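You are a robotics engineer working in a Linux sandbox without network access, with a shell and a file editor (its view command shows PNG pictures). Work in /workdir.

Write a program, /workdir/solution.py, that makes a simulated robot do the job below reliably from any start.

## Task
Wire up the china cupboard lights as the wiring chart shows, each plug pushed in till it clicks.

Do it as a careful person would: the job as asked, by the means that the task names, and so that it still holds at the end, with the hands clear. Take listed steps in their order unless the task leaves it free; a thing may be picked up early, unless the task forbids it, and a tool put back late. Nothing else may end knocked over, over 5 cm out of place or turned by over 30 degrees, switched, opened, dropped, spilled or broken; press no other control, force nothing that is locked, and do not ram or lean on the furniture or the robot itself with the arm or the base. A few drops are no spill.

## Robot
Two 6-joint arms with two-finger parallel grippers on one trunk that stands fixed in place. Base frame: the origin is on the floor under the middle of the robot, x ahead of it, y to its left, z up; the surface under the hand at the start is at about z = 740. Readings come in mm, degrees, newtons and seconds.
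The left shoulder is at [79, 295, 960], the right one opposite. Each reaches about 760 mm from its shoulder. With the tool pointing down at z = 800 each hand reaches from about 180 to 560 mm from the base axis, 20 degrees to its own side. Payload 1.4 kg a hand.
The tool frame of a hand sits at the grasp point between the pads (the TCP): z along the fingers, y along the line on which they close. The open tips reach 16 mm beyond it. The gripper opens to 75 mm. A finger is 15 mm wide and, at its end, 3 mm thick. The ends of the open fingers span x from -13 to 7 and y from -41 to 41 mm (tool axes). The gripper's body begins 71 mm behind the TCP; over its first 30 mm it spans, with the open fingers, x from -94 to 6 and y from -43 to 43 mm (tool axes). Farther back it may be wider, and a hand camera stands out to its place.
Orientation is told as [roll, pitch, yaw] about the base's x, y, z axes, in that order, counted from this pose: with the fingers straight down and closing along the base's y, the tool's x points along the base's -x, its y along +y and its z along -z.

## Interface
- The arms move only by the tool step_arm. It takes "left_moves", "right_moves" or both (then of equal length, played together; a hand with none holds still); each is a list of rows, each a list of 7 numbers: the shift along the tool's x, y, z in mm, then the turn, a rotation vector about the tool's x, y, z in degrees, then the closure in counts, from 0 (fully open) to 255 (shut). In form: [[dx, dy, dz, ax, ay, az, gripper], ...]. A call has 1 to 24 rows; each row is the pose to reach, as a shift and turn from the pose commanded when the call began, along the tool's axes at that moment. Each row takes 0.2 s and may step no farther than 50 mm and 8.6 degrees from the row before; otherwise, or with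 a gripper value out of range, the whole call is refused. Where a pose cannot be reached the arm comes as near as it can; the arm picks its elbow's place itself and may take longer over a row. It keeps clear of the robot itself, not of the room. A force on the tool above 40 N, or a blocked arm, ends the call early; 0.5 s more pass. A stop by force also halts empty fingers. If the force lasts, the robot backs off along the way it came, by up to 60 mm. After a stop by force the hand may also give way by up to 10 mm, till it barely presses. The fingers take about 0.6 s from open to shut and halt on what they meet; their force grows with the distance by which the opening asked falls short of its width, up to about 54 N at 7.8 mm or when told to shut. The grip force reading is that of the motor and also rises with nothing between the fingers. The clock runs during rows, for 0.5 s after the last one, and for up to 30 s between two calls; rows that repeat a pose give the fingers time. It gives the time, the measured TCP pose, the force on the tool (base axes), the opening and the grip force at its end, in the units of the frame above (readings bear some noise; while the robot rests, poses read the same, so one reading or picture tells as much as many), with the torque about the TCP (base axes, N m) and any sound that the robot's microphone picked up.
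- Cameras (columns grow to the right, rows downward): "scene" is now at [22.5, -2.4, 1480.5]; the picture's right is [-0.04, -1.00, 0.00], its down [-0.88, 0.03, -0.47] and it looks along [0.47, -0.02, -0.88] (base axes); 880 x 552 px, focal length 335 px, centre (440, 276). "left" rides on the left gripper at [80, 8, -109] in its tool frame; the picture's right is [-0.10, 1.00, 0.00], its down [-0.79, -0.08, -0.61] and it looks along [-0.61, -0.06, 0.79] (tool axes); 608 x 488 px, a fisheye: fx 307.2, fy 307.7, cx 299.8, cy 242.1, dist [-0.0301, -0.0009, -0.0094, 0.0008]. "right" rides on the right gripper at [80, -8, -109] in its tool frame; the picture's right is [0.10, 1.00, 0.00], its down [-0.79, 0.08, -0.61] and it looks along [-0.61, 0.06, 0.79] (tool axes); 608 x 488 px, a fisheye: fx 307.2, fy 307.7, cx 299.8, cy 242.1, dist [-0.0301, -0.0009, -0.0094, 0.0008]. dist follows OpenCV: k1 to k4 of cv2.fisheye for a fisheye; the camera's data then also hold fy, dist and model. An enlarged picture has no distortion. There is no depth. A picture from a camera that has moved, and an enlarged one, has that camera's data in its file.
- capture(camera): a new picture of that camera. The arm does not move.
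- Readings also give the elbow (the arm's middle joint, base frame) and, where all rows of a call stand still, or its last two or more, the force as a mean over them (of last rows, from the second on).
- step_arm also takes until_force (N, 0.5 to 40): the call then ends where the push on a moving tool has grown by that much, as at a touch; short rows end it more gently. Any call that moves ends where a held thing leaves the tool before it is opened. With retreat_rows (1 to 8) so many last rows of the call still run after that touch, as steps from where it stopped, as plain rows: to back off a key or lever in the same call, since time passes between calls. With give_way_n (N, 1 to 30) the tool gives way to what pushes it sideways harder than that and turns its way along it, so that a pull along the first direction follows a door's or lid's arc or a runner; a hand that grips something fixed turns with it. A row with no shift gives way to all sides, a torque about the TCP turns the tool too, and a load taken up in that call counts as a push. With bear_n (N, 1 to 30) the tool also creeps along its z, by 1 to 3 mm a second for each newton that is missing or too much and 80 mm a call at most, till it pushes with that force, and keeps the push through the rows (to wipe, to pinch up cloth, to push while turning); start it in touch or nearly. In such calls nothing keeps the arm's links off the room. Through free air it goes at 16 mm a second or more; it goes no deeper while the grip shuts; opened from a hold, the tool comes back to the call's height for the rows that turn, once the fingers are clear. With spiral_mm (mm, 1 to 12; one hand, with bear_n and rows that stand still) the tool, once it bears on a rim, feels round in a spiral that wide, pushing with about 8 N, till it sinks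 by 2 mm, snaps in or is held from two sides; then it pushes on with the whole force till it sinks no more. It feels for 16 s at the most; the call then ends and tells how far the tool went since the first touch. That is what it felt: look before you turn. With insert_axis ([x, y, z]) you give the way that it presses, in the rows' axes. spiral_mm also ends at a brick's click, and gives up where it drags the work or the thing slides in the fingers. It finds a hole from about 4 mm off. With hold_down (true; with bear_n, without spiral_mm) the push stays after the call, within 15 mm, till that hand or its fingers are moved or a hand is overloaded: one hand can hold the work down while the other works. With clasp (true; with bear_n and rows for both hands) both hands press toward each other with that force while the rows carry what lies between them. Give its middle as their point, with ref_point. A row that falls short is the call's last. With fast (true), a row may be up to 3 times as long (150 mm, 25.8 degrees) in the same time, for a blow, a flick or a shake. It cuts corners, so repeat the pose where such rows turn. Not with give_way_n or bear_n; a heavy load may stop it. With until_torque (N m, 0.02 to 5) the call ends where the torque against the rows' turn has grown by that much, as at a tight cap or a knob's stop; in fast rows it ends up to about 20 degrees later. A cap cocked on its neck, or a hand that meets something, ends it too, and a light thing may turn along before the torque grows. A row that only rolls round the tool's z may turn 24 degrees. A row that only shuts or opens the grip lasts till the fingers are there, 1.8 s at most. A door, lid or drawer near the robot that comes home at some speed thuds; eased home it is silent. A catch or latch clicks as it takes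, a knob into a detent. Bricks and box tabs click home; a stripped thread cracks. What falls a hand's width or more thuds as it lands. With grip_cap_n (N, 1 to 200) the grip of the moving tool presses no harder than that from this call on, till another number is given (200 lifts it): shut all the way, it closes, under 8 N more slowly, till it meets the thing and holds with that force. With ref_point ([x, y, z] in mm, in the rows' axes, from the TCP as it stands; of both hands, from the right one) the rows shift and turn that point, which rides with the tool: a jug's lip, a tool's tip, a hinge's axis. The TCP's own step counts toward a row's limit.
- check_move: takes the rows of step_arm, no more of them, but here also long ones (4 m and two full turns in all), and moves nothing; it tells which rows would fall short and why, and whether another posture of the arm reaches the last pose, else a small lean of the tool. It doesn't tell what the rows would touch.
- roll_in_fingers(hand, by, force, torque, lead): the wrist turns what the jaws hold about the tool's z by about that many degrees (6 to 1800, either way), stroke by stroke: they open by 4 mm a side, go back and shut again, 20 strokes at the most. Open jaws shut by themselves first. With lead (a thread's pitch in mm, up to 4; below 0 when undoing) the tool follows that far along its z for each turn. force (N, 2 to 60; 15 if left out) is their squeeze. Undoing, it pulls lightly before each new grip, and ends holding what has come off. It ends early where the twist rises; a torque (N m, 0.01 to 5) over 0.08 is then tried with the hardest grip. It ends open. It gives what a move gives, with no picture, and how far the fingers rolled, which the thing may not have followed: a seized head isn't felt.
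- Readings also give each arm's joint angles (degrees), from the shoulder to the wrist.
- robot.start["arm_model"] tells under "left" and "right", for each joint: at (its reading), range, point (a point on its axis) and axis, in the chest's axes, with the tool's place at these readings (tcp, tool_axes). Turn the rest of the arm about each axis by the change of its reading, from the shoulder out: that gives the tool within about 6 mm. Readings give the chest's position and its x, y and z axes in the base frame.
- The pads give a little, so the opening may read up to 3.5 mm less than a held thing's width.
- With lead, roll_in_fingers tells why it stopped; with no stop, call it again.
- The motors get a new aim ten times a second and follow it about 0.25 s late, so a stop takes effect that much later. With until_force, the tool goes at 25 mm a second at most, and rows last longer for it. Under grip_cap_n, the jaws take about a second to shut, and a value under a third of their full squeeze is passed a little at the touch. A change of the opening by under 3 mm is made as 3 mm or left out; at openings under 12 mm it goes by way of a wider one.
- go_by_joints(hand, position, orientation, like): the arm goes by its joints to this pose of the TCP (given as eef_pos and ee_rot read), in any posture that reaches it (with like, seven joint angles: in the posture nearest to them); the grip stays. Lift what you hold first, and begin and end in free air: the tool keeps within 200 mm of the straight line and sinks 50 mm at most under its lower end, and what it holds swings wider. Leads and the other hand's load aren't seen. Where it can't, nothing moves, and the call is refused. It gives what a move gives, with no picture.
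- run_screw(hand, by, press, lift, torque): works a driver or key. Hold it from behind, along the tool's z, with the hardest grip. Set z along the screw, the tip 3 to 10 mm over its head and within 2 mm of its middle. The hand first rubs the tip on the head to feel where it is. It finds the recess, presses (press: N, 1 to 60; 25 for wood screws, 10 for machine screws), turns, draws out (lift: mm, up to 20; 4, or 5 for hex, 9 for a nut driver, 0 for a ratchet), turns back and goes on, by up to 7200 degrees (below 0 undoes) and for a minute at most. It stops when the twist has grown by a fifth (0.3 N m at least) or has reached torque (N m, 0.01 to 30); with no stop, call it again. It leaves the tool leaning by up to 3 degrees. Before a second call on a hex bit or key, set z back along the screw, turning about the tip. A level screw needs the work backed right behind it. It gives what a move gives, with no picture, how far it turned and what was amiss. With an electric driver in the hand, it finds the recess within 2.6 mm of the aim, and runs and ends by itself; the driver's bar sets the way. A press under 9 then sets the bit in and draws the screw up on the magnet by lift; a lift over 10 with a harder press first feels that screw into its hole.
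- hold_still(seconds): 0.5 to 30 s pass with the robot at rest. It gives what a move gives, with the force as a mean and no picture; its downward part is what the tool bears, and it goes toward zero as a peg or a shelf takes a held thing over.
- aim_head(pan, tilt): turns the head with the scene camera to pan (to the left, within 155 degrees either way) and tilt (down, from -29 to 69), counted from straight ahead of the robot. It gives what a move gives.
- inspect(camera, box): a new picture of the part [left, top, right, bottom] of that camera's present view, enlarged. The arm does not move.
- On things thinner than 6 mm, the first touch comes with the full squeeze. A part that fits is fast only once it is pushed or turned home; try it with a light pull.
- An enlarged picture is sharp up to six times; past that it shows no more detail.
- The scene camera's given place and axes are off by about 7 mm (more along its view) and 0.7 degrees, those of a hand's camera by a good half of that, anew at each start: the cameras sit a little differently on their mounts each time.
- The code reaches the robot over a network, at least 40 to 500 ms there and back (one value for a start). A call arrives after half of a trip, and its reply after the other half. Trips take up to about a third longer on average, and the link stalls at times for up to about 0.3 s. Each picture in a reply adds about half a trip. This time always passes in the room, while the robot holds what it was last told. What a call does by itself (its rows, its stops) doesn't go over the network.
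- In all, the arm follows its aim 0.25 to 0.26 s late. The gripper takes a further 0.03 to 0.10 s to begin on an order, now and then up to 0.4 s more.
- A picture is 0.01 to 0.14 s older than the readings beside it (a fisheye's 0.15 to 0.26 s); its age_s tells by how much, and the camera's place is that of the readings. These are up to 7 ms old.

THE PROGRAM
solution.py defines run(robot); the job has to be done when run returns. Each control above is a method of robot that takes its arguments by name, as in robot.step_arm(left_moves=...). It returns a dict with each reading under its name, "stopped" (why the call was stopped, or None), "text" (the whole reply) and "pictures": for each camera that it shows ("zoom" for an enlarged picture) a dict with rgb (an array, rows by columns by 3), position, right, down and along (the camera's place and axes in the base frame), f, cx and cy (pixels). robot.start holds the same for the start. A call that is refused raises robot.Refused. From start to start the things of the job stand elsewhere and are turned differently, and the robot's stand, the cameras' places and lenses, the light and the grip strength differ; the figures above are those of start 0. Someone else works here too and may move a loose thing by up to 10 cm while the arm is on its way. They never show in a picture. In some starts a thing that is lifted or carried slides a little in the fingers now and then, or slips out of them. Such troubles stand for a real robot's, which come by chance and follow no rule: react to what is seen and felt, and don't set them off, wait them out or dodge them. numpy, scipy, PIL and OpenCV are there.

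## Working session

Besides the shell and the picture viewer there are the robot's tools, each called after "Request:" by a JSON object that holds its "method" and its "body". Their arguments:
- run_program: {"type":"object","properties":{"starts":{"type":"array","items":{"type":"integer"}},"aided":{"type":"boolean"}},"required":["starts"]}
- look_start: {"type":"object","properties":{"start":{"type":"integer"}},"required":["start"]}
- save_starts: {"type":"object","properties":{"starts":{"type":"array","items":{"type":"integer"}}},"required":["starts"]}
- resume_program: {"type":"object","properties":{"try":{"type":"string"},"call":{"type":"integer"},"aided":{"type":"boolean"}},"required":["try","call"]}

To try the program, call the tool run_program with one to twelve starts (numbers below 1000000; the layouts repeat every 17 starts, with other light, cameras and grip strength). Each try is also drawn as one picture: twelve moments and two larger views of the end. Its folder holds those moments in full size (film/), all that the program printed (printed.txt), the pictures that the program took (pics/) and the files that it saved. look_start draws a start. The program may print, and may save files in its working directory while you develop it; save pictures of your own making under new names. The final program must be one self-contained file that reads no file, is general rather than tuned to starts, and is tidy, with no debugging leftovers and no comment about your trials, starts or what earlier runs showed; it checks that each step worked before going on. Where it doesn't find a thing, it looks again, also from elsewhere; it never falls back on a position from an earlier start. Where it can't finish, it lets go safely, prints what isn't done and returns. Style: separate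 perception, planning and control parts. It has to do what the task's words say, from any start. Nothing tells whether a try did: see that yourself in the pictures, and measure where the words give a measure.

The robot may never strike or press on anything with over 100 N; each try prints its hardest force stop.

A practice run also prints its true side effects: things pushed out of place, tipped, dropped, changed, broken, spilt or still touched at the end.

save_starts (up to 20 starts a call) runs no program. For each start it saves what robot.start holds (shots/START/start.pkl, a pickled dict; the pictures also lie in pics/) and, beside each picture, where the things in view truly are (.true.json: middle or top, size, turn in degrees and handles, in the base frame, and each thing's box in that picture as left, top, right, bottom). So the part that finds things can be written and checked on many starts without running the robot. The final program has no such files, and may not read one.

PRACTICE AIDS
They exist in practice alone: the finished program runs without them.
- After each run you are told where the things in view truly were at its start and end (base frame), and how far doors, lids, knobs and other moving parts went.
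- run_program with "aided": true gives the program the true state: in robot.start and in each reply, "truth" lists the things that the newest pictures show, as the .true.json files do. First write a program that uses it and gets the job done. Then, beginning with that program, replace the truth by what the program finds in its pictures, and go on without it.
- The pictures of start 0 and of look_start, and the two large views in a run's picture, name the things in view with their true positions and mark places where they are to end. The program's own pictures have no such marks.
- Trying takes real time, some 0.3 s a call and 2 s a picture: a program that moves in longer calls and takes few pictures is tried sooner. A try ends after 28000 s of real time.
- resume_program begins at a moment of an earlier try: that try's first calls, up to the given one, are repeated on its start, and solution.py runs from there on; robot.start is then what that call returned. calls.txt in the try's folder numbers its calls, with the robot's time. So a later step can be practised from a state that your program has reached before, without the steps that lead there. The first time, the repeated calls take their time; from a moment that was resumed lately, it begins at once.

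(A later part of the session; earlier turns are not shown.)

```bash
cd /workdir && for s in 1 6 10 12 13 14; do echo "=== $s"; grep -v -E ' (state|tip|see|opening|down|cord|felt|widths|miss|SURVEY) ' runs/028_start$s/log.txt | cut -c1-170 | grep -v -E 'trail|PUSH' | head -60; done
```

```text
=== 1
13 left mount [  79.9    8.2 -108.2] [  76.3    3.6 -108.3] [  76.2    3.6 -108.2] 3
21 right mount [  80.3   -7.3 -109.6] [  83.   -13.9 -114.9] [  83.1  -13.9 -115. ] 3
26 LIFT left white372>450 pitch -1
48 LIFT left blue-105>320 pitch -16
69 LIFT left white445>-95 pitch -14
91 LIFT left red165>450 pitch 1
112 LIFT right white-318>-275 pitch 0
133 LIFT left blue317>245 pitch 0
154 LIFT left red438>395 pitch 0
175 LIFT right white-92>-95 pitch 0
196 LIFT left white68>85 pitch 0
217 MOVE left white [-91.7 111.1] (-36.0, 0) ('light A', 'A') None
249 MOVE left white [-79.   74.2] (-36.0, 0) ('splitter', 'A') None
281 MOVE left blue [-91.2 288.8] (-36.0, 0) ('dimmer', 'OUT') None
319 MOVE left blue [-88.7 241.8] (-36.0, 0) ('splitter', 'IN') None
351 MOVE left red [-90.6 433.9] (-36.0, 0) ('supply', 'OUT') None
387 MOVE left red [-90.8 393.9] (-36.0, 0) ('dimmer', 'IN') None
420 MOVE left white [-86.3 -73.9] (-36.0, 0) ('splitter', 'B') None
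451 MOVE right white [-82.7 -88.9] (-36.0, 0) ('light B', 'B') None
488 MOVE right white [ -95.1 -280.8] (-36.0, 0) ('light C', 'C') None
520 MOVE right white [ -92.3 -243.2] (-36.0, 0) ('splitter', 'C') None
552 All ten plugs have clicked in.
=== 6
13 left mount [  80.1    7.5 -108.8] [  73.2    6.1 -102.2] [  73.1    6.1 -102.1] 3
21 right mount [  79.6   -8.3 -109.6] [  84.4  -11.8 -111.6] [  84.4  -11.7 -111.7] 3
26 LIFT right white-379>-275 pitch 0
47 LIFT left white349>85 pitch 0
68 LIFT right red217>245 pitch -11
90 LIFT left red239>395 pitch 0
111 LIFT right blue-98>245 pitch -13
132 LIFT left blue251>245 pitch -1
153 LIFT right white-46>-95 pitch 0
174 MOVE left white [-99.8 113.2] (-36.0, 0) ('light A', 'A') None
209 MOVE left white [-79.4  81.7] (-36.0, 0) ('splitter', 'A') None
245 MOVE left blue [-93.8 268. ] (-36.0, 0) ('dimmer', 'OUT') None
278 MOVE left blue [-81.7 240.1] (-36.0, 0) ('splitter', 'IN') None
311 MOVE left red [-87.6 427.1] (-36.0, 0) ('supply', 'OUT') None
347 MOVE left red [-82.6 379.2] (-36.0, 0) ('dimmer', 'IN') None
388 MOVE left white [-91.6 -57.3] (-36.0, 0) ('splitter', 'B') None
427 MOVE right white [-83.7 -94.8] (-36.0, 0) ('light B', 'B') None
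468 MOVE right white [ -86.1 -276.8] (-36.0, 0) ('light C', 'C') None
502 MOVE right white [ -87.3 -248.8] (-36.0, 0) ('splitter', 'C') None
541 All ten plugs have clicked in.
=== 10
13 left mount [  79.9    7.9 -108.8] [  86.5    6.1 -112.6] [  86.5    6.1 -112.6] 3
21 right mount [  80.3   -7.5 -109.8] [  83.6   -4.9 -117.5] [  83.6   -4.9 -117.5] 3
26 LIFT left red197>320 pitch 0
47 LIFT right white-277>-360 pitch 2
68 LIFT right blue-99>-185 pitch 1
89 LIFT right white78>-5 pitch 0
110 LIFT right blue-176>165 pitch -14
132 LIFT right white-2>-185 pitch 0
153 LIFT left white464>-5 pitch -12
175 LIFT left red319>395 pitch 0
196 LIFT left blue158>245 pitch 0
217 LIFT right white-7>85 pitch 0
238 LIFT right white-176>-95 pitch 0
259 LIFT right white-349>-275 pitch 0
280 MOVE left white [-86.6  94.1] (-36.0, 0) ('light A', 'A') None
313 MOVE left white [-83.1  70.8] (-36.0, 0) ('splitter', 'A') None
344 MOVE left blue [-92.9 245.1] (-36.0, 0) ('dimmer', 'OUT') None
380 MOVE left blue [-91.9 199.8] (-36.0, 0) ('splitter', 'IN') None
414 MOVE left red [-94.7 416.5] (-36.0, 0) ('supply', 'OUT') None
444 MOVE left red [-87.8 358.7] (-36.0, 0) ('dimmer', 'IN') None
476 MOVE right white [-90.8 -64.1] (-36.0, 0) ('splitter', 'B') None
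507 MOVE right white [-86.6 -85. ] (-36.0, 0) ('light B', 'B') None
541 MOVE right white [ -88.3 -269.2] (-36.0, 0) ('light C', 'C') None
575 MOVE right white [ -85.6 -243.9] (-36.0, 0) ('splitter', 'C') None
608 All ten plugs have clicked in.
=== 12
13 left mount [  80.1    7.3 -108.8] [  81.3    4.3 -110.3] [  81.3    4.3 -110.3] 3
21 right mount [  79.7   -8.  -110. ] [  84.6   -6.1 -117.1] [  84.7   -6.1 -117.2] 3
26 LIFT right white-237>-360 pitch 2
47 LIFT right white-71>-5 pitch -2
68 LIFT right blue-148>165 pitch 1
89 LIFT right white-9>-185 pitch 0
110 LIFT left white429>-5 pitch -12
132 LIFT left red290>395 pitch 2
153 LIFT left blue162>245 pitch 0
174 LIFT left white-4>85 pitch 0
195 LIFT right white-178>-95 pitch 0
216 LIFT right white-342>-275 pitch 0
237 MOVE left white [-90.6  86.1] (-36.0, 0) ('light A', 'A') None
272 MOVE right white [-84.6  69.2] (-36.0, 0) ('splitter', 'A') None
310 MOVE left blue [-95.1 265.3] (-36.0, 0) ('dimmer', 'OUT') None
344 MOVE left blue [-83.5 216. ] (-36.0, 0) ('splitter', 'IN') None
374 MOVE left red [-91.3 420.9] (-36.0, 0) ('supply', 'OUT') None
407 MOVE left red [-88.1 376. ] (-36.0, 0) ('dimmer', 'IN') None
441 MOVE right white [-92.5 -67.8] (-36.0, 0) ('splitter', 'B') None
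469 MOVE right white [-86.5 -94.8] (-36.0, 0) ('light B', 'B') None
510 MOVE right white [ -89.  -270.7] (-36.0, 0) ('light C', 'C') None
546 MOVE right white [ -86.7 -248.2] (-36.0, 0) ('splitter', 'C') None
579 All ten plugs have clicked in.
=== 13
13 left mount [  80.4    8.  -108.6] [  77.     3.  -105.5] [  76.8    3.1 -105.2] 3
21 right mount [  80.2   -8.2 -109.9] [  78.5   -9.9 -106.2] [  78.6  -10.  -106.2] 3
26 LIFT right white50>-360 pitch 2
48 LIFT left white380>85 pitch 2
70 LIFT left red257>395 pitch -2
91 LIFT right blue-136>245 pitch -13
113 LIFT right white-180>-95 pitch -1
134 LIFT right white-356>-275 pitch 0
155 MOVE left white [-89.7 112.7] (-36.0, 0) ('light A', 'A') None
192 MOVE left white [-88.3  89.7] (-36.0, 0) ('splitter', 'A') None
231 MOVE left blue [-86.3 268.1] (-36.0, 0) ('dimmer', 'OUT') None
262 MOVE left blue [-90.8 226.1] (-36.0, 0) ('splitter', 'IN') None
298 MOVE left red [-96.3 413. ] (-36.0, 0) ('supply', 'OUT') None
327 MOVE left red [-83.  371.1] (-36.0, 0) ('dimmer', 'IN') None
356 MOVE right white [-90.6 -60. ] (-36.0, 0) ('splitter', 'B') None
377   MISSED
402 MOVE right white [ -81.  -108.1] (-36.0, 0) ('light B', 'B') None
435 MOVE right white [ -94.1 -286. ] (-36.0, 0) ('light C', 'C') None
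468 MOVE right white [ -81.8 -245.9] (-36.0, 0) ('splitter', 'C') None
501 All ten plugs have clicked in.
=== 14
17 left mount [  79.7    7.7 -108.6] [  78.5    0.8 -102.8] [  78.5    0.8 -102.7] 5
25 right mount [  79.5   -7.9 -109.7] [  82.6   -7.3 -108.3] [  82.9   -7.4 -108.5] 3
30 LIFT right white-291>-360 pitch -1
51 LIFT right white-10>-185 pitch 0
72 LIFT left white448>85 pitch -12
94 LIFT left red217>395 pitch 0
115 LIFT right blue-55>245 pitch 2
136 LIFT right white-188>-95 pitch 0
157 LIFT right white-346>-275 pitch 0
178 MOVE left white [-97.7  97.1] (-36.0, 0) ('light A', 'A') None
213 MOVE right white [-83.9  77.1] (-36.0, 0) ('splitter', 'A') None
240   MISSED
269 MOVE left blue [-89.8 280.8] (-36.0, 0) ('dimmer', 'OUT') None
299 MOVE right blue [-85.  234.8] (-36.0, 0) ('splitter', 'IN') None
330 MOVE left red [-96.8 402.1] (-36.0, 0) ('supply', 'OUT') None
367 MOVE left red [-80.6 361.9] (-36.0, 0) ('dimmer', 'IN') None
396 MOVE right white [-96.3 -58.8] (-36.0, 0) ('splitter', 'B') None
429 MOVE right white [ -85.7 -106.1] (-36.0, 0) ('light B', 'B') None
460 MOVE right white [ -84.1 -291.3] (-36.0, 0) ('light C', 'C') None
491 MOVE right white [ -87.6 -238.2] (-36.0, 0) ('splitter', 'C') None
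533   ROLLED 38
546 All ten plugs have clicked in.
```

```bash
cd /workdir && cat parts/a_head.py parts/b_geom.py parts/c_row.py
```

```text
"""Wire up the china cupboard lights: five leads, ten plugs, each pushed home.

Lengths are in mm, angles in degrees, forces in N.  Most work is done in the row frame: its origin
is on the table under the middle of the splitter's front, x points into the units, y left, z up.
"""
import itertools
from collections import namedtuple
from dataclasses import dataclass, field
from functools import cached_property, lru_cache

import cv2
import numpy as np
from PIL import Image, ImageDraw, ImageFont
from scipy import ndimage
from scipy.spatial.distance import cdist
from scipy.spatial.transform import Rotation

# ======================================================================================
# The parts and the wiring chart
# ======================================================================================

Unit = namedtuple("Unit", "middle width ink name sockets")
UNITS = {
    "supply": Unit(425.0, 120.0, +1, "POWER SUPPLY", {"OUT": -25.0}),
    "dimmer": Unit(285.0, 100.0, -1, "DIMMER", {"IN": 25.0, "OUT": -25.0}),
    "light A": Unit(160.0, 80.0, -1, "LIGHT", {"A": 0.0}),
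    "splitter": Unit(0.0, 170.0, +1, "SPLITTER", {"IN": 60.0, "A": 20.0, "B": -20.0, "C": -60.0}),
    "light B": Unit(-170.0, 80.0, -1, "LIGHT", {"B": 0.0}),
    "light C": Unit(-300.0, 80.0, -1, "LIGHT", {"C": 0.0}),
}
UNIT_HEIGHT, LAMP_HEIGHT, UNIT_DEPTH, FRONT_X = 70.0, 82.0, 75.0, 0.45
SOCKET_Z, SOCKET_RADIUS, SOCKET_RIM_RADIUS = 40.0, 3.3, 3.9

# Lettering on the fronts: width, height, and its middle's shift to the left and height over the table.
LETTERING = {
    "POWER SUPPLY": (92.0, 8.9, -0.4, 10.4), "DIMMER": (58.0, 10.7, 0.6, 10.35), "LIGHT": (42.0, 10.7, -0.6, 10.4),
    "SPLITTER": (68.0, 10.7, 0.25, 10.45), "IN": (17.4, 14.0, 0.3, 59.5), "OUT": (31.0, 10.9, -0.25, 59.6),
    "A": (13.5, 14.0, 0.2, 59.3), "B": (12.5, 14.0, -0.05, 59.6), "C": (13.0, 14.2, 0.05, 59.55),
}
SOCKETS = {(unit, label): np.array([0.0, u.middle + offset, SOCKET_Z])
           for unit, u in UNITS.items() for label, offset in u.sockets.items()}

PLUG_RADIUS, PLUG_LENGTH, PLUG_CHAMFER = 6.45, 26.0, 0.6
PIN_RADIUS, PIN_LENGTH = 2.7, 9.5
SLEEVE_RADII, SLEEVE_LENGTH = (4.0, 2.9), 10.0
CORD_RADIUS, CORD_LENGTH = 2.0, 354.0
COLOURS = ("red", "blue", "white")
PLUG_NOSE, PLUG_TAIL = PLUG_LENGTH / 2 + PIN_LENGTH, PLUG_LENGTH / 2 + SLEEVE_LENGTH

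# The links in the order of work, each with the place along the row where its lead is laid ready.  Where two
# links cross, the second is begun at its socket outside the first, and its other plug is carried over.
Link = namedtuple("Link", "colour sockets place")
WIRING = (
    Link("white", (("light A", "A"), ("splitter", "A")), 85),
    Link("blue", (("dimmer", "OUT"), ("splitter", "IN")), 245),
    Link("red", (("supply", "OUT"), ("dimmer", "IN")), 395),
    Link("white", (("splitter", "B"), ("light B", "B")), -95),
    Link("white", (("light C", "C"), ("splitter", "C")), -275),
)

# ======================================================================================
# Geometry
# ======================================================================================

X, Y, Z = np.eye(3)
FINGERS_DOWN = np.diag([-1.0, 1.0, -1.0])


def unit(v):
    return v / (np.linalg.norm(v, axis=-1, keepdims=True) + 1e-12)


def turn(vector):
    """Rotation matrix of a rotation vector in degrees."""
    return Rotation.from_rotvec(vector, degrees=True).as_matrix()


def turn_vector(matrix):
    return Rotation.from_matrix(matrix).as_rotvec(degrees=True)


def tool_rotation(roll, pitch, yaw):
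    return Rotation.from_euler("xyz", [roll, pitch, yaw], degrees=True).as_matrix() @ FINGERS_DOWN


def heading(yaw):
    return np.array([np.cos(np.radians(yaw)), np.sin(np.radians(yaw)), 0.0])


def yaw_of(direction):
    return float(np.degrees(np.arctan2(direction[1], direction[0])))


def wrap(angle):
    return (angle + 180.0) % 360.0 - 180.0


class Pose:
    """A rigid transform: the place p and the axes R of one frame in another."""

    def __init__(self, p, R):
        self.p, self.R = np.array(p, float), np.array(R, float)

    def __call__(self, points):
        return np.asarray(points, float) @ self.R.T + self.p

    def __matmul__(self, other):
        return Pose(self(other.p), self.R @ other.R)

    def inverse(self):
        return Pose(-self.R.T @ self.p, self.R.T)

    def shifted(self, shift):
        return Pose(self.p + shift, self.R)

    def turned(self, vector, pivot):
        R = turn(vector)
        return Pose(pivot + R @ (self.p - pivot), R @ self.R)


class Picture:
    """An image with its lens; points and rays are in the camera's own axes."""

    def __init__(self, data):
        self.rgb = np.asarray(data["rgb"], np.float32)
        u, _, v = np.linalg.svd(np.array([data["right"], data["down"], data["along"]], float).T)
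        self.stated_pose = Pose(data["position"], u @ v)
        self.focal = np.array([data["f"], data.get("fy", data["f"])], float)
        self.centre = np.array([data["cx"], data["cy"]], float) - 0.5
        self.size = np.array(self.rgb.shape[1::-1])
        self.fisheye = np.array(data["dist"], float) if data.get("model") == "fisheye" else None

    def _stretch(self, angle):
        return np.polyval([*self.fisheye[::-1], 1.0], angle ** 2)

    def pixels(self, points):
        points = np.asarray(points, float)
        if self.fisheye is None:
            flat = points[..., :2] / np.maximum(points[..., 2:], 1e-3)
        else:
            angle = np.arctan2(np.linalg.norm(points[..., :2], axis=-1), points[..., 2])
            flat = unit(points[..., :2]) * (angle * self._stretch(np.minimum(angle, 1.3)))[..., None]
        return flat * self.focal + self.centre

    def rays(self, pixels):
        flat = (np.asarray(pixels, float) - self.centre) / self.focal
        if self.fisheye is None:
            return unit(np.concatenate([flat, np.ones_like(flat[..., :1])], -1))
        angle = radius = np.linalg.norm(flat, axis=-1, keepdims=True)
        for _ in range(6):
            angle = radius / self._stretch(angle)
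        return np.concatenate([unit(flat) * np.sin(angle), np.cos(angle)], -1)

    def shows(self, pixels, margin=2.0):
        inside = np.all((pixels >= margin) & (pixels <= self.size - 1 - margin), axis=-1)
        if self.fisheye is not None:
            inside &= np.linalg.norm((pixels - self.centre) / self.focal, axis=-1) < 1.0
        return inside

    def sample(self, pixels, image=None):
        """Values at an array of pixel places shaped rows x columns x 2."""
        pixels = np.clip(pixels, -1e4, 1e4).astype(np.float32)
        return cv2.remap(self.rgb if image is None else image, pixels[..., 0], pixels[..., 1],
                         cv2.INTER_LINEAR, borderMode=cv2.BORDER_REPLICATE)


# ======================================================================================
# Perception: where a camera is, from the labels and sockets on the units' fronts
# ======================================================================================

Landmark = namedtuple("Landmark", "text place size ink")
Sighting = namedtuple("Sighting", "landmark ray noise score")


def list_landmarks():
    marks = []
    for name, u in UNITS.items():
        for text, offset in [(u.name, 0.0), *u.sockets.items()]:
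            width, height, shift, z = LETTERING[text]
            marks.append(Landmark(text, (FRONT_X, u.middle + offset + shift, z), (width, height), u.ink))
        for label in u.sockets:
            shape, ink = ("ring", +1) if name == "supply" else ("hole", -1)
            marks.append(Landmark(shape, tuple(SOCKETS[name, label]), (2 * SOCKET_RIM_RADIUS,) * 2, ink))
    return marks


LANDMARKS = list_landmarks()


@lru_cache(maxsize=None)
def landmark_drawing(text, size, ink, scale):
    """How a landmark looks from straight ahead, at scale mm a pixel, with a plain margin round it."""
    fine = scale / 4
    half = [4 * int(np.ceil((s / 2 + 2.0) / scale)) for s in size]
    if text in ("hole", "ring"):
        rows, columns = np.mgrid[-half[1]:half[1], -half[0]:half[0]] + 0.5
        radius = np.hypot(rows, columns) * fine
        canvas = radius < SOCKET_RADIUS if text == "hole" else (radius > SOCKET_RADIUS) & (radius < SOCKET_RIM_RADIUS)
    else:
        font, x = ImageFont.load_default(100), 20.0
        sheet = Image.new("L", (130 * len(text) + 40, 160))
        for letter in text:
            ImageDraw.Draw(sheet).text((x, 20), letter, font=font, fill=255, stroke_width=3)
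            x += font.getlength(letter) + 2
        inked = [round(s / fine / 2) for s in size]
        word = np.asarray(sheet.crop(sheet.getbbox()).resize([2 * n for n in inked], Image.BOX)) / 255.0
        canvas = np.pad(word, [(half[1] - inked[1],) * 2, (half[0] - inked[0],) * 2])
    small = cv2.resize(canvas.astype(np.float32), None, fx=0.25, fy=0.25, interpolation=cv2.INTER_AREA)
    return ink * cv2.GaussianBlur(small, (0, 0), 0.8)


def peaks(response, count, least):
    """The highest local maxima inside a response map, as (score, column, row) to a part of a pixel."""
    top = (response == ndimage.maximum_filter(response, 7)) & (response > least)
    top[[0, -1]] = top[:, [0, -1]] = False
    found = []
    for row, column in sorted(np.argwhere(top), key=lambda at: -response[tuple(at)])[:count]:
        place = []
        for a, b, c in (response[row, column - 1:column + 2], response[row - 1:row + 2, column]):
            place.append(0.5 * (a - c) / min(a - 2 * b + c, -1e-6))
        found.append((float(response[row, column]), column + place[0], row + place[1]))
    return found


def sight_landmark(picture, hidden, camera, mark, reach, count):
    """Matches of one landmark within reach (sideways, up and down) of where this camera pose puts it."""
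    to_camera = camera.inverse()
    middle = to_camera(mark.place)
    distance = np.linalg.norm(middle)
    if middle[2] < 0.3 * distance or -camera.p[0] < 0.3 * distance:
        return []
    if not picture.shows(picture.pixels(middle), -max(reach) * picture.focal[0] / distance):
        return []
    grain = distance / picture.focal[0]
    scale = 1.0 if max(reach) > 12 else 0.5 if grain > 0.25 else 0.25
    drawing = landmark_drawing(mark.text, mark.size, mark.ink, scale)
    extra = np.ceil(np.array(reach) / scale).astype(int)
    height, width = drawing.shape[0] + 2 * extra[1], drawing.shape[1] + 2 * extra[0]
    rows, columns = np.mgrid[:height, :width] - np.array([height - 1, width - 1])[:, None, None] / 2
    pixels = picture.pixels(to_camera(mark.place - scale * (columns[..., None] * Y + rows[..., None] * Z)))
    grey = picture.sample(pixels).mean(axis=2)
    grey = cv2.GaussianBlur(grey, (0, 0), 0.6)
    seen = picture.shows(pixels)
    if hidden is not None:
        seen &= picture.sample(pixels, hidden) < 0.1
    if seen.sum() < 0.3 * drawing.size:
        return []
    share, mask = 1.0, None
    if max(reach) <= 3:
        mask = ndimage.minimum_filter(seen, 2 * extra[::-1] + 1)[extra[1]:-extra[1], extra[0]:-extra[0]]
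        share = (np.abs(drawing) * mask).sum() / np.abs(drawing).sum()
        if share < 0.45:
            return []
        mask = mask.astype(np.float32)
    else:
        grey[~seen] = np.median(grey[seen])
    response = np.nan_to_num(cv2.matchTemplate(grey, drawing, cv2.TM_CCOEFF_NORMED, mask=mask), posinf=0, neginf=0)
    found = []
    for score, column, row in peaks(response, count, 0.5):
        place = mark.place - scale * ((column - extra[0]) * Y + (row - extra[1]) * Z)
        blur = np.hypot(0.13 * grain, 0.07) * (1 + 6 * max(0.0, 0.8 - score)) * (1 + 8 * (1 - share))
        found.append(Sighting(mark, unit(to_camera(place)), (blur + 0.06 * min(max(reach), 25)) / distance, score))
    return found


def sighting_equations(sightings, camera, pivot):
    """Residuals (n x 2) and their Jacobians (n x 2 x 6) for a shift and a turn of the camera about the pivot."""
    places = np.array([s.landmark.place for s in sightings])
    rays = np.array([s.ray for s in sightings])
    noise = np.array([s.noise for s in sightings])[:, None]

    def residuals(pose):
        expected = unit(pose.inverse()(places))
        return 2 * (rays[:, :2] / (1 + rays[:, 2:]) - expected[:, :2] / (1 + expected[:, 2:])) / noise

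    here = residuals(camera)
    steps = [camera.turned(step[3:], pivot).shifted(step[:3]) for step in 0.01 * np.eye(6)]
    return here, np.stack([(here - residuals(pose)) / 0.01 for pose in steps], axis=-1)


def agreeing_sightings(sightings, camera, pivot, offset, spread):
    """The largest set of sightings that one camera pose explains, grown from each of the best in turn."""
    residual, jacobian = sighting_equations(sightings, camera, pivot)
    marks = np.array([LANDMARKS.index(s.landmark) for s in sightings])
    worth = np.array([(s.score - 0.4) * (1.0 if len(s.landmark.text) == 1 or s.landmark.text.islower() else 1.5)
                      for s in sightings])
    best, best_worth = [], 0.0
    for seed in np.argsort(-worth)[:25]:
        step, cover, chosen, total = -offset, np.diag(spread ** 2), [], 0.0
        free = np.ones(len(sightings), bool)
        while free.any():
            miss = residual - jacobian @ step
            inverse = np.linalg.inv(jacobian @ cover @ jacobian.transpose(0, 2, 1) + np.eye(2))
            distance = np.einsum("ni,nij,nj->n", miss, inverse, miss)
            free &= distance < 14
            gain = np.where(free, worth - 0.015 * distance, -1.0)
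            k = np.argmax(gain + 0.03 * np.log(np.linalg.det(inverse)) * free - 9 * ~free) if chosen else seed
            if not free[k]:
                break
            blend = cover @ jacobian[k].T @ inverse[k]
            step, cover = step + blend @ miss[k], cover - blend @ jacobian[k] @ cover
            chosen.append(sightings[k])
            total += gain[k]
            free &= marks != marks[k]
        if total > best_worth:
            best, best_worth = chosen, total
    return best


def locate_camera(pictures, guess, pivot, spread, reach, masks=None, taken=()):
    """Pose in the row frame of the camera that took these pictures from one place.

    spread: how far the guess may be off, as a shift and a turn about the pivot.  masks: what hides the
    row in each picture.  taken: sockets with a plug in them.  Gives (pose, covariance, sightings) or None.
    """
    spread = np.array(spread, float)
    covered = [tuple(SOCKETS[s]) for s in taken]
    marks = [m for m in LANDMARKS if m.place not in covered]
    camera, offset = guess, np.zeros(6)
    for window, count in ((reach, 4), ((8, 8), 2), ((2.5, 2.5), 1), ((1.2, 1.2), 1)):
        sightings = [s for picture, hidden in zip(pictures, masks or [None] * len(pictures)) for m in marks
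                     for s in sight_landmark(picture, hidden, camera, m, window, count)]
        if sightings and count > 1:
            sightings = agreeing_sightings(sightings, camera, pivot + offset[:3], offset, spread)
        if len(sightings) < 3:
            return None
        for _ in range(6):
            residual, jacobian = sighting_equations(sightings, camera, pivot + offset[:3])
            weight = 1 / (1 + (residual ** 2).sum(axis=1) / 6)
            normal = np.einsum("n,nij,nik->jk", weight, jacobian, jacobian) + np.diag(spread ** -2.0)
            offset = offset + np.linalg.solve(normal, np.einsum("n,nij,ni->j", weight, jacobian, residual)
                                              - offset / spread ** 2)
            camera = guess.turned(offset[3:], pivot).shifted(offset[:3])
    good = [s for s, w in zip(sightings, weight) if w > 0.35]
    if len({s.landmark for s in good}) < 4:
        return None
    return camera, np.linalg.inv(normal), good
```

```bash
cd /workdir && cat parts/d_table.py parts/d_trace.py parts/e_hand.py
```

```text
# ======================================================================================
# Perception: plugs and cords on the table
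# ======================================================================================

@dataclass(eq=False)
class Plug:
    colour: str
    middle: np.ndarray
    yaw: float
    score: float = 1.0
    socket: tuple = None

    @property
    def tail(self):
        return self.middle - PLUG_TAIL * heading(self.yaw)


def seated_plug(colour, socket):
    return Plug(colour, SOCKETS[socket] - PLUG_LENGTH / 2 * X, 0.0, socket=socket)


def behind_units(points):
    """Which of these points lie in or behind a unit."""
    beside = np.min([np.abs(points[..., 1] - u.middle) - u.width / 2 for u in UNITS.values()], axis=0)
    return (points[..., 0] > 12) | ((points[..., 0] > -1.5) & (beside < 12))


class TopView:
    """The table as seen from straight above, at the height of a lying plug's axis, 1 mm a pixel."""

    def __init__(self, pictures, camera, low, high, masks=None):
        self.camera, self.corner = camera, np.array(low, float)
        xs, ys = np.mgrid[low[0]:high[0], low[1]:high[1]]
        points = np.stack([xs, ys, np.full(xs.shape, PLUG_RADIUS)], -1)
        self.rgb, depth = np.zeros(points.shape, np.float32), np.zeros(xs.shape)
        for picture, hidden in zip(pictures, masks or [None] * len(pictures)):
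            pixels = picture.pixels(camera.inverse()(points))
            inside = np.minimum(pixels, picture.size - pixels).min(axis=-1) * picture.shows(pixels)
            if hidden is not None:
                inside *= picture.sample(pixels, hidden) < 0.1
            colours, shared, better = picture.sample(pixels), (inside > 0) & (depth > 0), inside > depth
            if shared.sum() > 200:
                colours *= np.median((self.rgb[shared] + 1) / (colours[shared] + 1), axis=0)
            self.rgb[better], depth[better] = colours[better], inside[better]
        on_table = points + (points - camera.p) * (PLUG_RADIUS / max(camera.p[2] - PLUG_RADIUS, 1.0))
        self.seen = (depth > 0) & ~behind_units(on_table)
        self._classify()

    def _classify(self):
        """Tell the table top and the three colours of lead apart, by how each pixel differs from the table."""
        logs = np.log(cv2.GaussianBlur(self.rgb, (0, 0), 0.6) + 6)
        blueness, greenness = logs[..., 2] - logs[..., 0], logs[..., 1] - (logs[..., 0] + logs[..., 2]) / 2
        bluish = self.seen & (blueness > 0.1)
        sample = bluish if bluish.sum() > 0.1 * self.seen.sum() else self.seen
        if not sample.any():
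            sample = ~sample
        blueness, greenness = blueness - np.median(blueness[sample]), greenness - np.median(greenness[sample])
        plain = self.seen & (np.abs(blueness) < 0.13) & (np.abs(greenness) < 0.06)
        weight = cv2.GaussianBlur(plain.astype(np.float32), (0, 0), 12) + 1e-3
        level = cv2.GaussianBlur(logs[..., 0] * plain, (0, 0), 12) + 1e-3 * np.median(logs[..., 0][sample])
        lighter = logs[..., 0] - level / weight

        self.table = np.zeros(plain.shape, np.uint8)
        labels, count = ndimage.label(ndimage.binary_closing(ndimage.binary_opening(plain, disc(2)), disc(5)))
        if count:
            top = np.argwhere(labels == np.argmax(np.bincount(labels.ravel())[1:]) + 1)
            cv2.fillConvexPoly(self.table, cv2.convexHull(top[:, ::-1].astype(np.int32)), 1)

        neutral = ramp(blueness, -0.95, -0.8) * ramp(greenness, -0.16, -0.1)
        self.masks = {"red": ramp(-greenness - blueness / 2 + 0.35 * self.table, 0.8, 1.15),
                      "blue": ramp(blueness, 0.25, 0.65),
                      "white": ramp(lighter, 0.08, 0.3) * ramp(-blueness, 0.08, 0.2) * neutral}
        self.masks = {colour: (mask * self.seen).astype(np.float32) for colour, mask in self.masks.items()}
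        self.pins = (ramp(-lighter, 0.0, 0.3) * ramp(-blueness, 0.08, 0.25) * self.seen).astype(np.float32)
        self.things = np.maximum.reduce(list(self.masks.values()))

    def apparent(self, point):
        """Where a point above or below the view's plane appears in it."""
        ray = point - self.camera.p
        return self.camera.p + ray * (PLUG_RADIUS - self.camera.p[2]) / ray[2]

    def at(self, image, points):
        """Values of a map at points of the table; nought outside it."""
        places = np.moveaxis(np.asarray(points)[..., :2] - self.corner, -1, 0)
        return ndimage.map_coordinates(image, places, order=1, output=np.float32)

    def plugs(self, colour):
        """The plugs of a colour, best first: thick spots of it that have a plug's outline."""
        mask = self.masks[colour]
        thick = cv2.filter2D(mask, -1, disc(5.5) / disc(5.5).sum(), borderType=cv2.BORDER_CONSTANT)
        thick *= self.table
        found = []
        while thick.max() > 0.7 and len(found) < 40:
            spot = np.unravel_index(np.argmax(thick), thick.shape)
            plug = self._fit_plug(colour, np.array([*(spot + self.corner), PLUG_RADIUS]))
            found.append(plug)
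            cv2.circle(thick, (int(spot[1]), int(spot[0])), 9, 0, -1)
        kept = []
        for plug in sorted(found, key=lambda p: -p.score):
            if plug.score > 0.5 and all(np.linalg.norm(plug.middle - k.middle) > 10 and not
                                        (abs(np.cross(heading(k.yaw), plug.middle - k.middle)[2]) < 7
                                         and np.linalg.norm(plug.middle - k.middle) < 27) for k in kept):
                kept.append(plug)
        return kept

    def _fit_plug(self, colour, spot):
        half, reach = 46, 13
        slant = tuple(np.round((spot - self.camera.p)[:2] / (self.camera.p[2] - PLUG_RADIUS), 1))
        offsets = np.moveaxis(np.mgrid[-half:half + 1, -half:half + 1], 0, -1)
        colour_patch, pin_patch, seen = (self.at(image, spot[:2] + offsets) for image in
                                         (self.masks[colour], self.pins, self.seen.astype(np.float32)))
        colour_patch += 0.35 * (1 - seen)

        def best_at(yaw):
            body, pin = plug_drawing(yaw % 360, slant, half - reach)
            response = (cv2.matchTemplate(colour_patch, body, cv2.TM_CCORR)
                        + cv2.matchTemplate(pin_patch, pin, cv2.TM_CCORR))
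            score, column, row = (peaks(response, 1, 0.0) or [(0.0, reach, reach)])[0]
            return score, yaw, row, column

        coarse = max(best_at(yaw) for yaw in range(0, 360, 12))
        score, yaw, row, column = max(best_at(coarse[1] + change) for change in range(-8, 9, 2))
        return Plug(colour, spot + [row - reach, column - reach, 0.0], wrap(yaw), score)


def ramp(value, start, full):
    return np.clip((value - start) / (full - start), 0, 1)


def disc(radius):
    n = int(radius)
    return (np.hypot(*np.mgrid[-n:n + 1, -n:n + 1]) <= radius).astype(np.float32)


@lru_cache(maxsize=4000)
def plug_drawing(yaw, slant, half):
    """Weights that answer to a lying plug's colour and to its pin in a top view taken along this slant."""
    axis = heading(yaw)
    angles = np.linspace(0, 2 * np.pi, 24, endpoint=False)[:, None]
    ring = np.cos(angles) * np.cross(Z, axis) + np.sin(angles) * Z

    def solid(*circles):
        points = np.vstack([along * axis + radius * ring for along, radius in circles])
        flat = (points[:, :2] + points[:, 2:] * np.array(slant) + half + 0.5) * 4 - 0.5
        canvas = np.zeros((8 * half + 4,) * 2, np.uint8)
        cv2.fillConvexPoly(canvas, cv2.convexHull(np.round(flat[:, ::-1]).astype(np.int32)), 1)
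        return cv2.resize(canvas.astype(np.float32), None, fx=0.25, fy=0.25, interpolation=cv2.INTER_AREA)

    end = PLUG_LENGTH / 2
    body = solid((-end, PLUG_RADIUS), (end, PLUG_RADIUS))
    sleeve = np.maximum(solid((-end, SLEEVE_RADII[0]), (-end - SLEEVE_LENGTH, SLEEVE_RADII[1])) - body, 0)
    cord = solid((-end, CORD_RADIUS + 2), (-end - SLEEVE_LENGTH - 12, CORD_RADIUS + 2))
    pin = np.maximum(solid((end, PIN_RADIUS), (end + PIN_LENGTH - 1, PIN_RADIUS)) - body, 0)
    around = cv2.dilate(np.maximum(body + sleeve, pin), disc(4.5).astype(np.uint8)) - np.maximum(body + sleeve, cord)
    around = np.maximum(around, 0)
    weights = 0.8 * body / body.sum() + 0.2 * sleeve / max(sleeve.sum(), 10) - 0.9 * around / around.sum()
    return weights.astype(np.float32), (0.12 * pin / max(pin.sum(), 15)).astype(np.float32)



Cord = namedtuple("Cord", "cost path")
TRACE_STEP, TRACE_BENDS, TRACE_BEAM = 4.0, np.array([-24.0, -15, -9, -4, 0, 4, 9, 15, 24]), 350


def trace_cords(view, plug, others):
    """Follow a plug's cord through a top view: the smoothest way, of a cord's length, to each other plug."""
    own = cv2.GaussianBlur(view.masks[plug.colour], (0, 0), 1.1)
    foreign = np.maximum.reduce([mask for colour, mask in view.masks.items() if colour != plug.colour])
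    likely = np.maximum.reduce([np.minimum(own / 0.85, 1), 0.6 * cv2.dilate(foreign, disc(1.5)), 0.4 * ~view.seen])
    tails = np.array([view.apparent(other.tail)[:2] for other in others])
    places, yaws = view.apparent(plug.tail)[None, :2], np.array([plug.yaw + 180.0])
    bends, costs, history, best = np.zeros(1), np.zeros(1), [], [(np.inf, 0, 0)] * len(others)
    for step in range(1, int(1.2 * CORD_LENGTH / TRACE_STEP)):
        parent, bend = np.repeat(np.arange(len(costs)), len(TRACE_BENDS)), np.tile(TRACE_BENDS, len(costs))
        yaws = yaws[parent] + bend
        stride = TRACE_STEP * np.stack([np.cos(np.radians(yaws)), np.sin(np.radians(yaws))], axis=1)
        places = places[parent] + stride
        costs = (costs[parent] + 2 - view.at(likely, places) - view.at(likely, places - stride / 2)
                 + (bend / 30) ** 2 + ((bend - bends[parent]) / 24) ** 2)
        order = np.argsort(costs)
        cells = np.round(np.c_[places / 2, yaws % 360 / 8][order]) @ [1e6, 1e3, 1]
        keep = order[np.sort(np.unique(cells, return_index=True)[1])[:TRACE_BEAM]]
        places, yaws, bends, costs = places[keep], yaws[keep], bend[keep], costs[keep]
        history.append((places, parent[keep]))
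        for k, other in enumerate(others):
            length = CORD_LENGTH - 14 * sum(end.socket is not None for end in (plug, other))
            total = (costs + ((places - tails[k]) ** 2).sum(axis=1) / 12 + (wrap(yaws - other.yaw) / 22) ** 2
                     + ((step * TRACE_STEP - length) / 13) ** 2)
            best[k] = min(best[k], (total.min(), step, total.argmin()))
    cords = []
    for cost, step, index in best:
        path = []
        for places, parent in history[step - 1::-1]:
            path.append(places[index])
            index = parent[index]
        cords.append(Cord(float(cost), np.array(path[::-1])))
    return cords


def match_cord(view, lead, place, reach):
    """The shift that lays a lead's line on its colour in another view, best near this place; None if none does."""
    shifts = np.moveaxis(np.mgrid[-reach:reach + 1, -reach:reach + 1], 0, -1).reshape(-1, 2)
    points = lead.line[::3] + shifts[:, None]
    shown, seen = view.at(view.masks[lead.colour], points), view.at(view.seen.astype(np.float32), points)
    near = np.exp(-(np.linalg.norm(lead.line[::3] - place[:2], axis=1) / 35) ** 2) + 0.1
    scores = shown @ near / np.maximum(seen @ near, 0.3 * near.sum())
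    return np.r_[shifts[scores.argmax()], 0.0] if scores.max() > 0.45 else None

# ======================================================================================
# Perception: the hand's own fingers, and the plug between them
# ======================================================================================

FINGERTIP = np.array([8.3, 1.7, 13.0])
FINGER_PARTS = (
    [(x, y, 18) for x in (7, -6) for y in (0, 4.5)] + [(10, 0, -10), (8, 10, -6), (-22, 0, -3), (-20, 6, -3)],
    [(10, 0, -10), (8, 10, -6), (-22, 0, -3), (14, 0, -66), (12, 28, -57), (12, 28, -70), (-60, 0, -47), (-84, 20, -58)],
)
PALM = [(x, y, z) for x, z in ((14, -66), (14, -110), (-95, -58), (-95, -110)) for y in (-58, 58)]


def hand_mask(picture, mount, opening):
    """Where the hand hides the room in its own camera's picture; mount is the camera's pose on the tool."""
    mask = np.zeros(picture.rgb.shape[:2], np.uint8)
    parts = [(np.array(part) + [0, opening / 2 - 0.4, 0]) * [1, side, 1] for part in FINGER_PARTS for side in (-1, 1)]
    for corners in parts + [np.array(PALM, float)]:
        steps = np.linspace(0, 1, 7)[:, None]
        points = np.vstack([a + steps * (b - a) for a, b in itertools.combinations(corners, 2)])
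        points = mount.inverse()(points)
        pixels = picture.pixels(points[points[:, 2] > 10])
        cv2.fillConvexPoly(mask, cv2.convexHull(np.round(pixels).astype(np.int32)), 1)
    return mask.astype(np.float32)


def find_fingertips(pictures, mount, opening):
    """The camera's true pose on the tool, from the two fingertips that stay dark in all these pictures; or None."""
    picture = pictures[0]
    brightness = cv2.GaussianBlur(np.max([p.rgb for p in pictures], axis=(0, 3)), (0, 0), 1.0)
    tips = np.array([(FINGERTIP + [0, opening / 2, 0]) * [1, side, 1] for side in (-1, 1)])
    rays = []
    for tip in tips:
        u, v = np.round(picture.pixels(mount.inverse()(tip))).astype(int)
        n = int(0.1 * picture.focal[0])
        left, top = max(u - n, 0), max(v - n, 0)
        window = brightness[top:v + 2 * n, left:u + n]
        dark, light = np.percentile(window, 3), np.median(window)
        labels, _ = ndimage.label(window < (dark + light) / 2)
        finger = labels == np.argmax(np.bincount(labels[-1], minlength=2)[1:]) + 1
        rows, columns = np.nonzero(finger)
        if light < 1.6 * dark or len(rows) < 30 or rows.min() == 0:
            return None
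        end = rows <= rows.min() + 0.004 * picture.focal[0]
        if np.ptp(columns[end]) > 0.04 * picture.focal[0]:
            return None
        rays.append(mount.R @ picture.rays([left + columns[end].mean(), top + rows.min() - 0.5]))
    across = [np.eye(3) - np.outer(ray, ray) for ray in rays]
    place = np.linalg.solve(sum(across), sum(a @ tip for a, tip in zip(across, tips)))
    return Pose(place, mount.R) if np.linalg.norm(place - mount.p) < 28 else None


PlugFit = namedtuple("PlugFit", "state support")
RIM_IN_VIEW = 7.5  # how far ahead of the TCP a held plug's middle can be with its whole rear rim in view
PLUG_SHADES = {"white": (1.0, 0.0, 0.0), "red": (0.6, -0.6, 0.0), "blue": (-0.6, 0.0, 0.6)}
FRONT_ARC = np.linspace(-62, 62, 24)
REAR_ARCS = np.r_[np.linspace(-135, -78, 14), np.linspace(78, 135, 14)]


class PlugOutline:
    """Fits the front and rear rims of a held plug to the edges in the hand camera's enlarged picture.

    A plug's state is its middle and the rise and yaw of its axis, in the frame that the camera's pose is in.
    """

    def __init__(self, picture, camera, colour):
        self.picture, self.camera = picture, camera
        self.shade = cv2.GaussianBlur(np.log(picture.rgb + 25) @ np.float32(PLUG_SHADES[colour]), (0, 0), 1.2)

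    @staticmethod
    def axis(state):
        rise = np.radians(state[3])
        return np.cos(rise) * heading(state[4]) + np.sin(rise) * Z

    def rims(self, state):
        """Pixels along the two rims, and the outward directions there."""
        axis, aside = self.axis(state), self.camera.p - state[:3]
        towards = unit(aside - axis * (aside @ axis))
        along = np.r_[np.ones_like(FRONT_ARC), -np.ones_like(REAR_ARCS)][:, None] * (PLUG_LENGTH / 2 - PLUG_CHAMFER)
        angles = np.radians(np.r_[FRONT_ARC, REAR_ARCS])[:, None] + np.array([0.0, 0.01])[:, None, None]
        radial = np.cos(angles) * towards + np.sin(angles) * np.cross(axis, towards)
        pixels, onward = self.picture.pixels(self.camera.inverse()(state[:3] + along * axis + PLUG_RADIUS * radial))
        return pixels, unit(onward - pixels) @ [[0, -1], [1, 0]]

    def search(self, states, sideways, upways):
        """The best few of these states, each also shifted across the view by up to so many pixels."""
        gx, gy = (cv2.Sobel(self.shade, -1, *order) / 8 for order in ((1, 0), (0, 1)))
        maps = []
        for angle in np.arange(24) * np.pi / 12:
            c, s = np.cos(angle), np.sin(angle)
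            fall = np.maximum(-(c * gx + s * gy) - np.abs(c * gy - s * gx), 0).astype(np.float32)
            sharp = np.maximum(fall - cv2.blur(fall, (11, 11)), 0)
            spread = cv2.GaussianBlur(cv2.dilate(sharp / (sharp + 0.008), np.ones((3, 3))), (0, 0), 1.2)
            maps.append(np.pad(spread[::2, ::2], 1))
        maps = np.array(maps)
        shifts = np.array(list(itertools.product(range(-sideways // 2, sideways // 2 + 1),
                                                 range(-upways // 2, upways // 2 + 1))))
        found = []
        for state in states:
            pixels, normals = self.rims(state)
            bins = np.round(np.arctan2(normals[:, 1], normals[:, 0]) * 12 / np.pi).astype(int) % 24
            at = np.clip(np.round(pixels / 2).astype(int) + 1 + shifts[:, None], 0, np.array(maps.shape[:0:-1]) - 1)
            scores = maps[bins, at[..., 1], at[..., 0]].mean(axis=1)
            middle = self.camera.inverse()(state[:3])
            moved = self.picture.rays(self.picture.pixels(middle) + 2 * shifts[scores.argmax()])
            swing = self.camera.R @ np.degrees(np.cross(unit(middle), moved))
            found.append((scores.max(), np.r_[self.camera(moved * np.linalg.norm(middle)), state[3] - swing[1], state[4]]))
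        return [state for _, state in sorted(found, key=lambda f: -f[0])[:5]]

    def refine(self, state, expected, spread):
        """Pull the rims on to the nearest edges, held near the expected state by its spread."""
        for reach in (8, 5, 4, 3, 3):
            pixels, normals = self.rims(state)
            steps = np.arange(-reach - 1, reach + 1.1, 0.5)
            profile = self.picture.sample(pixels[:, None] + steps[:, None] * normals[:, None], self.shade)
            fall = np.maximum(profile[:, :-2] - profile[:, 2:], 0)
            best = np.clip(np.argmax(fall * (1 - 0.4 * (steps[1:-1] / reach) ** 2), axis=1), 1, fall.shape[1] - 2)
            a, b, c = (fall[np.arange(len(best)), best + k] for k in (-1, 0, 1))
            miss = steps[1:-1][best] + np.clip(0.25 * (a - c) / np.minimum(a - 2 * b + c, -1e-9), -0.5, 0.5)
            trust = b ** 2 / (b ** 2 + 0.012 ** 2) * self.picture.shows(pixels) * (np.abs(miss) < reach)
            jacobian = np.stack([((self.rims(state + step)[0] - pixels) * normals).sum(axis=1) / 0.02
                                 for step in 0.02 * np.eye(5)], axis=1)
            change = np.zeros(5)
            for _ in range(5):
                weight = trust / (1 + ((miss - jacobian @ change) / max(1.8, reach / 3)) ** 2)
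                change = np.linalg.solve(jacobian.T @ (weight[:, None] * jacobian) + np.diag(spread ** -2.0),
                                         jacobian.T @ (weight * miss) + (expected - state) / spread ** 2)
            state = state + change
        support = min(weight[:len(FRONT_ARC)].mean(), weight[len(FRONT_ARC):].mean())
        return PlugFit(state, float(support))

    def fit(self, expected):
        """The plug's pose near the expected state; its support is over a half where both rims are clearly seen."""
        ray = unit(expected[:3] - self.camera.p)
        states = [expected + np.r_[depth * ray, rise, 0]
                  for depth in range(-16, 13, 4) for rise in np.arange(-14, 20, 1.2)]
        spread = np.array([10, 3, 10, 15, 3.0])
        fit = max((self.refine(state, expected, spread) for state in self.search(states, 40, 100)),
                  key=lambda fit: fit.support)
        return fit._replace(state=self.unclipped(fit.state, expected[2]))

    def unclipped(self, state, height):
        """The fingers hide the sides of a plug that sits far forward, so it seems too far off; its height tells."""
        ray = (state[:3] - self.camera.p) / (state[0] - self.camera.p[0])
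        nearer = np.clip((state[2] - height) / ray[2], 0, max(state[0] - RIM_IN_VIEW, 0))
        return state - nearer * np.r_[ray, 0.5, 0]
```

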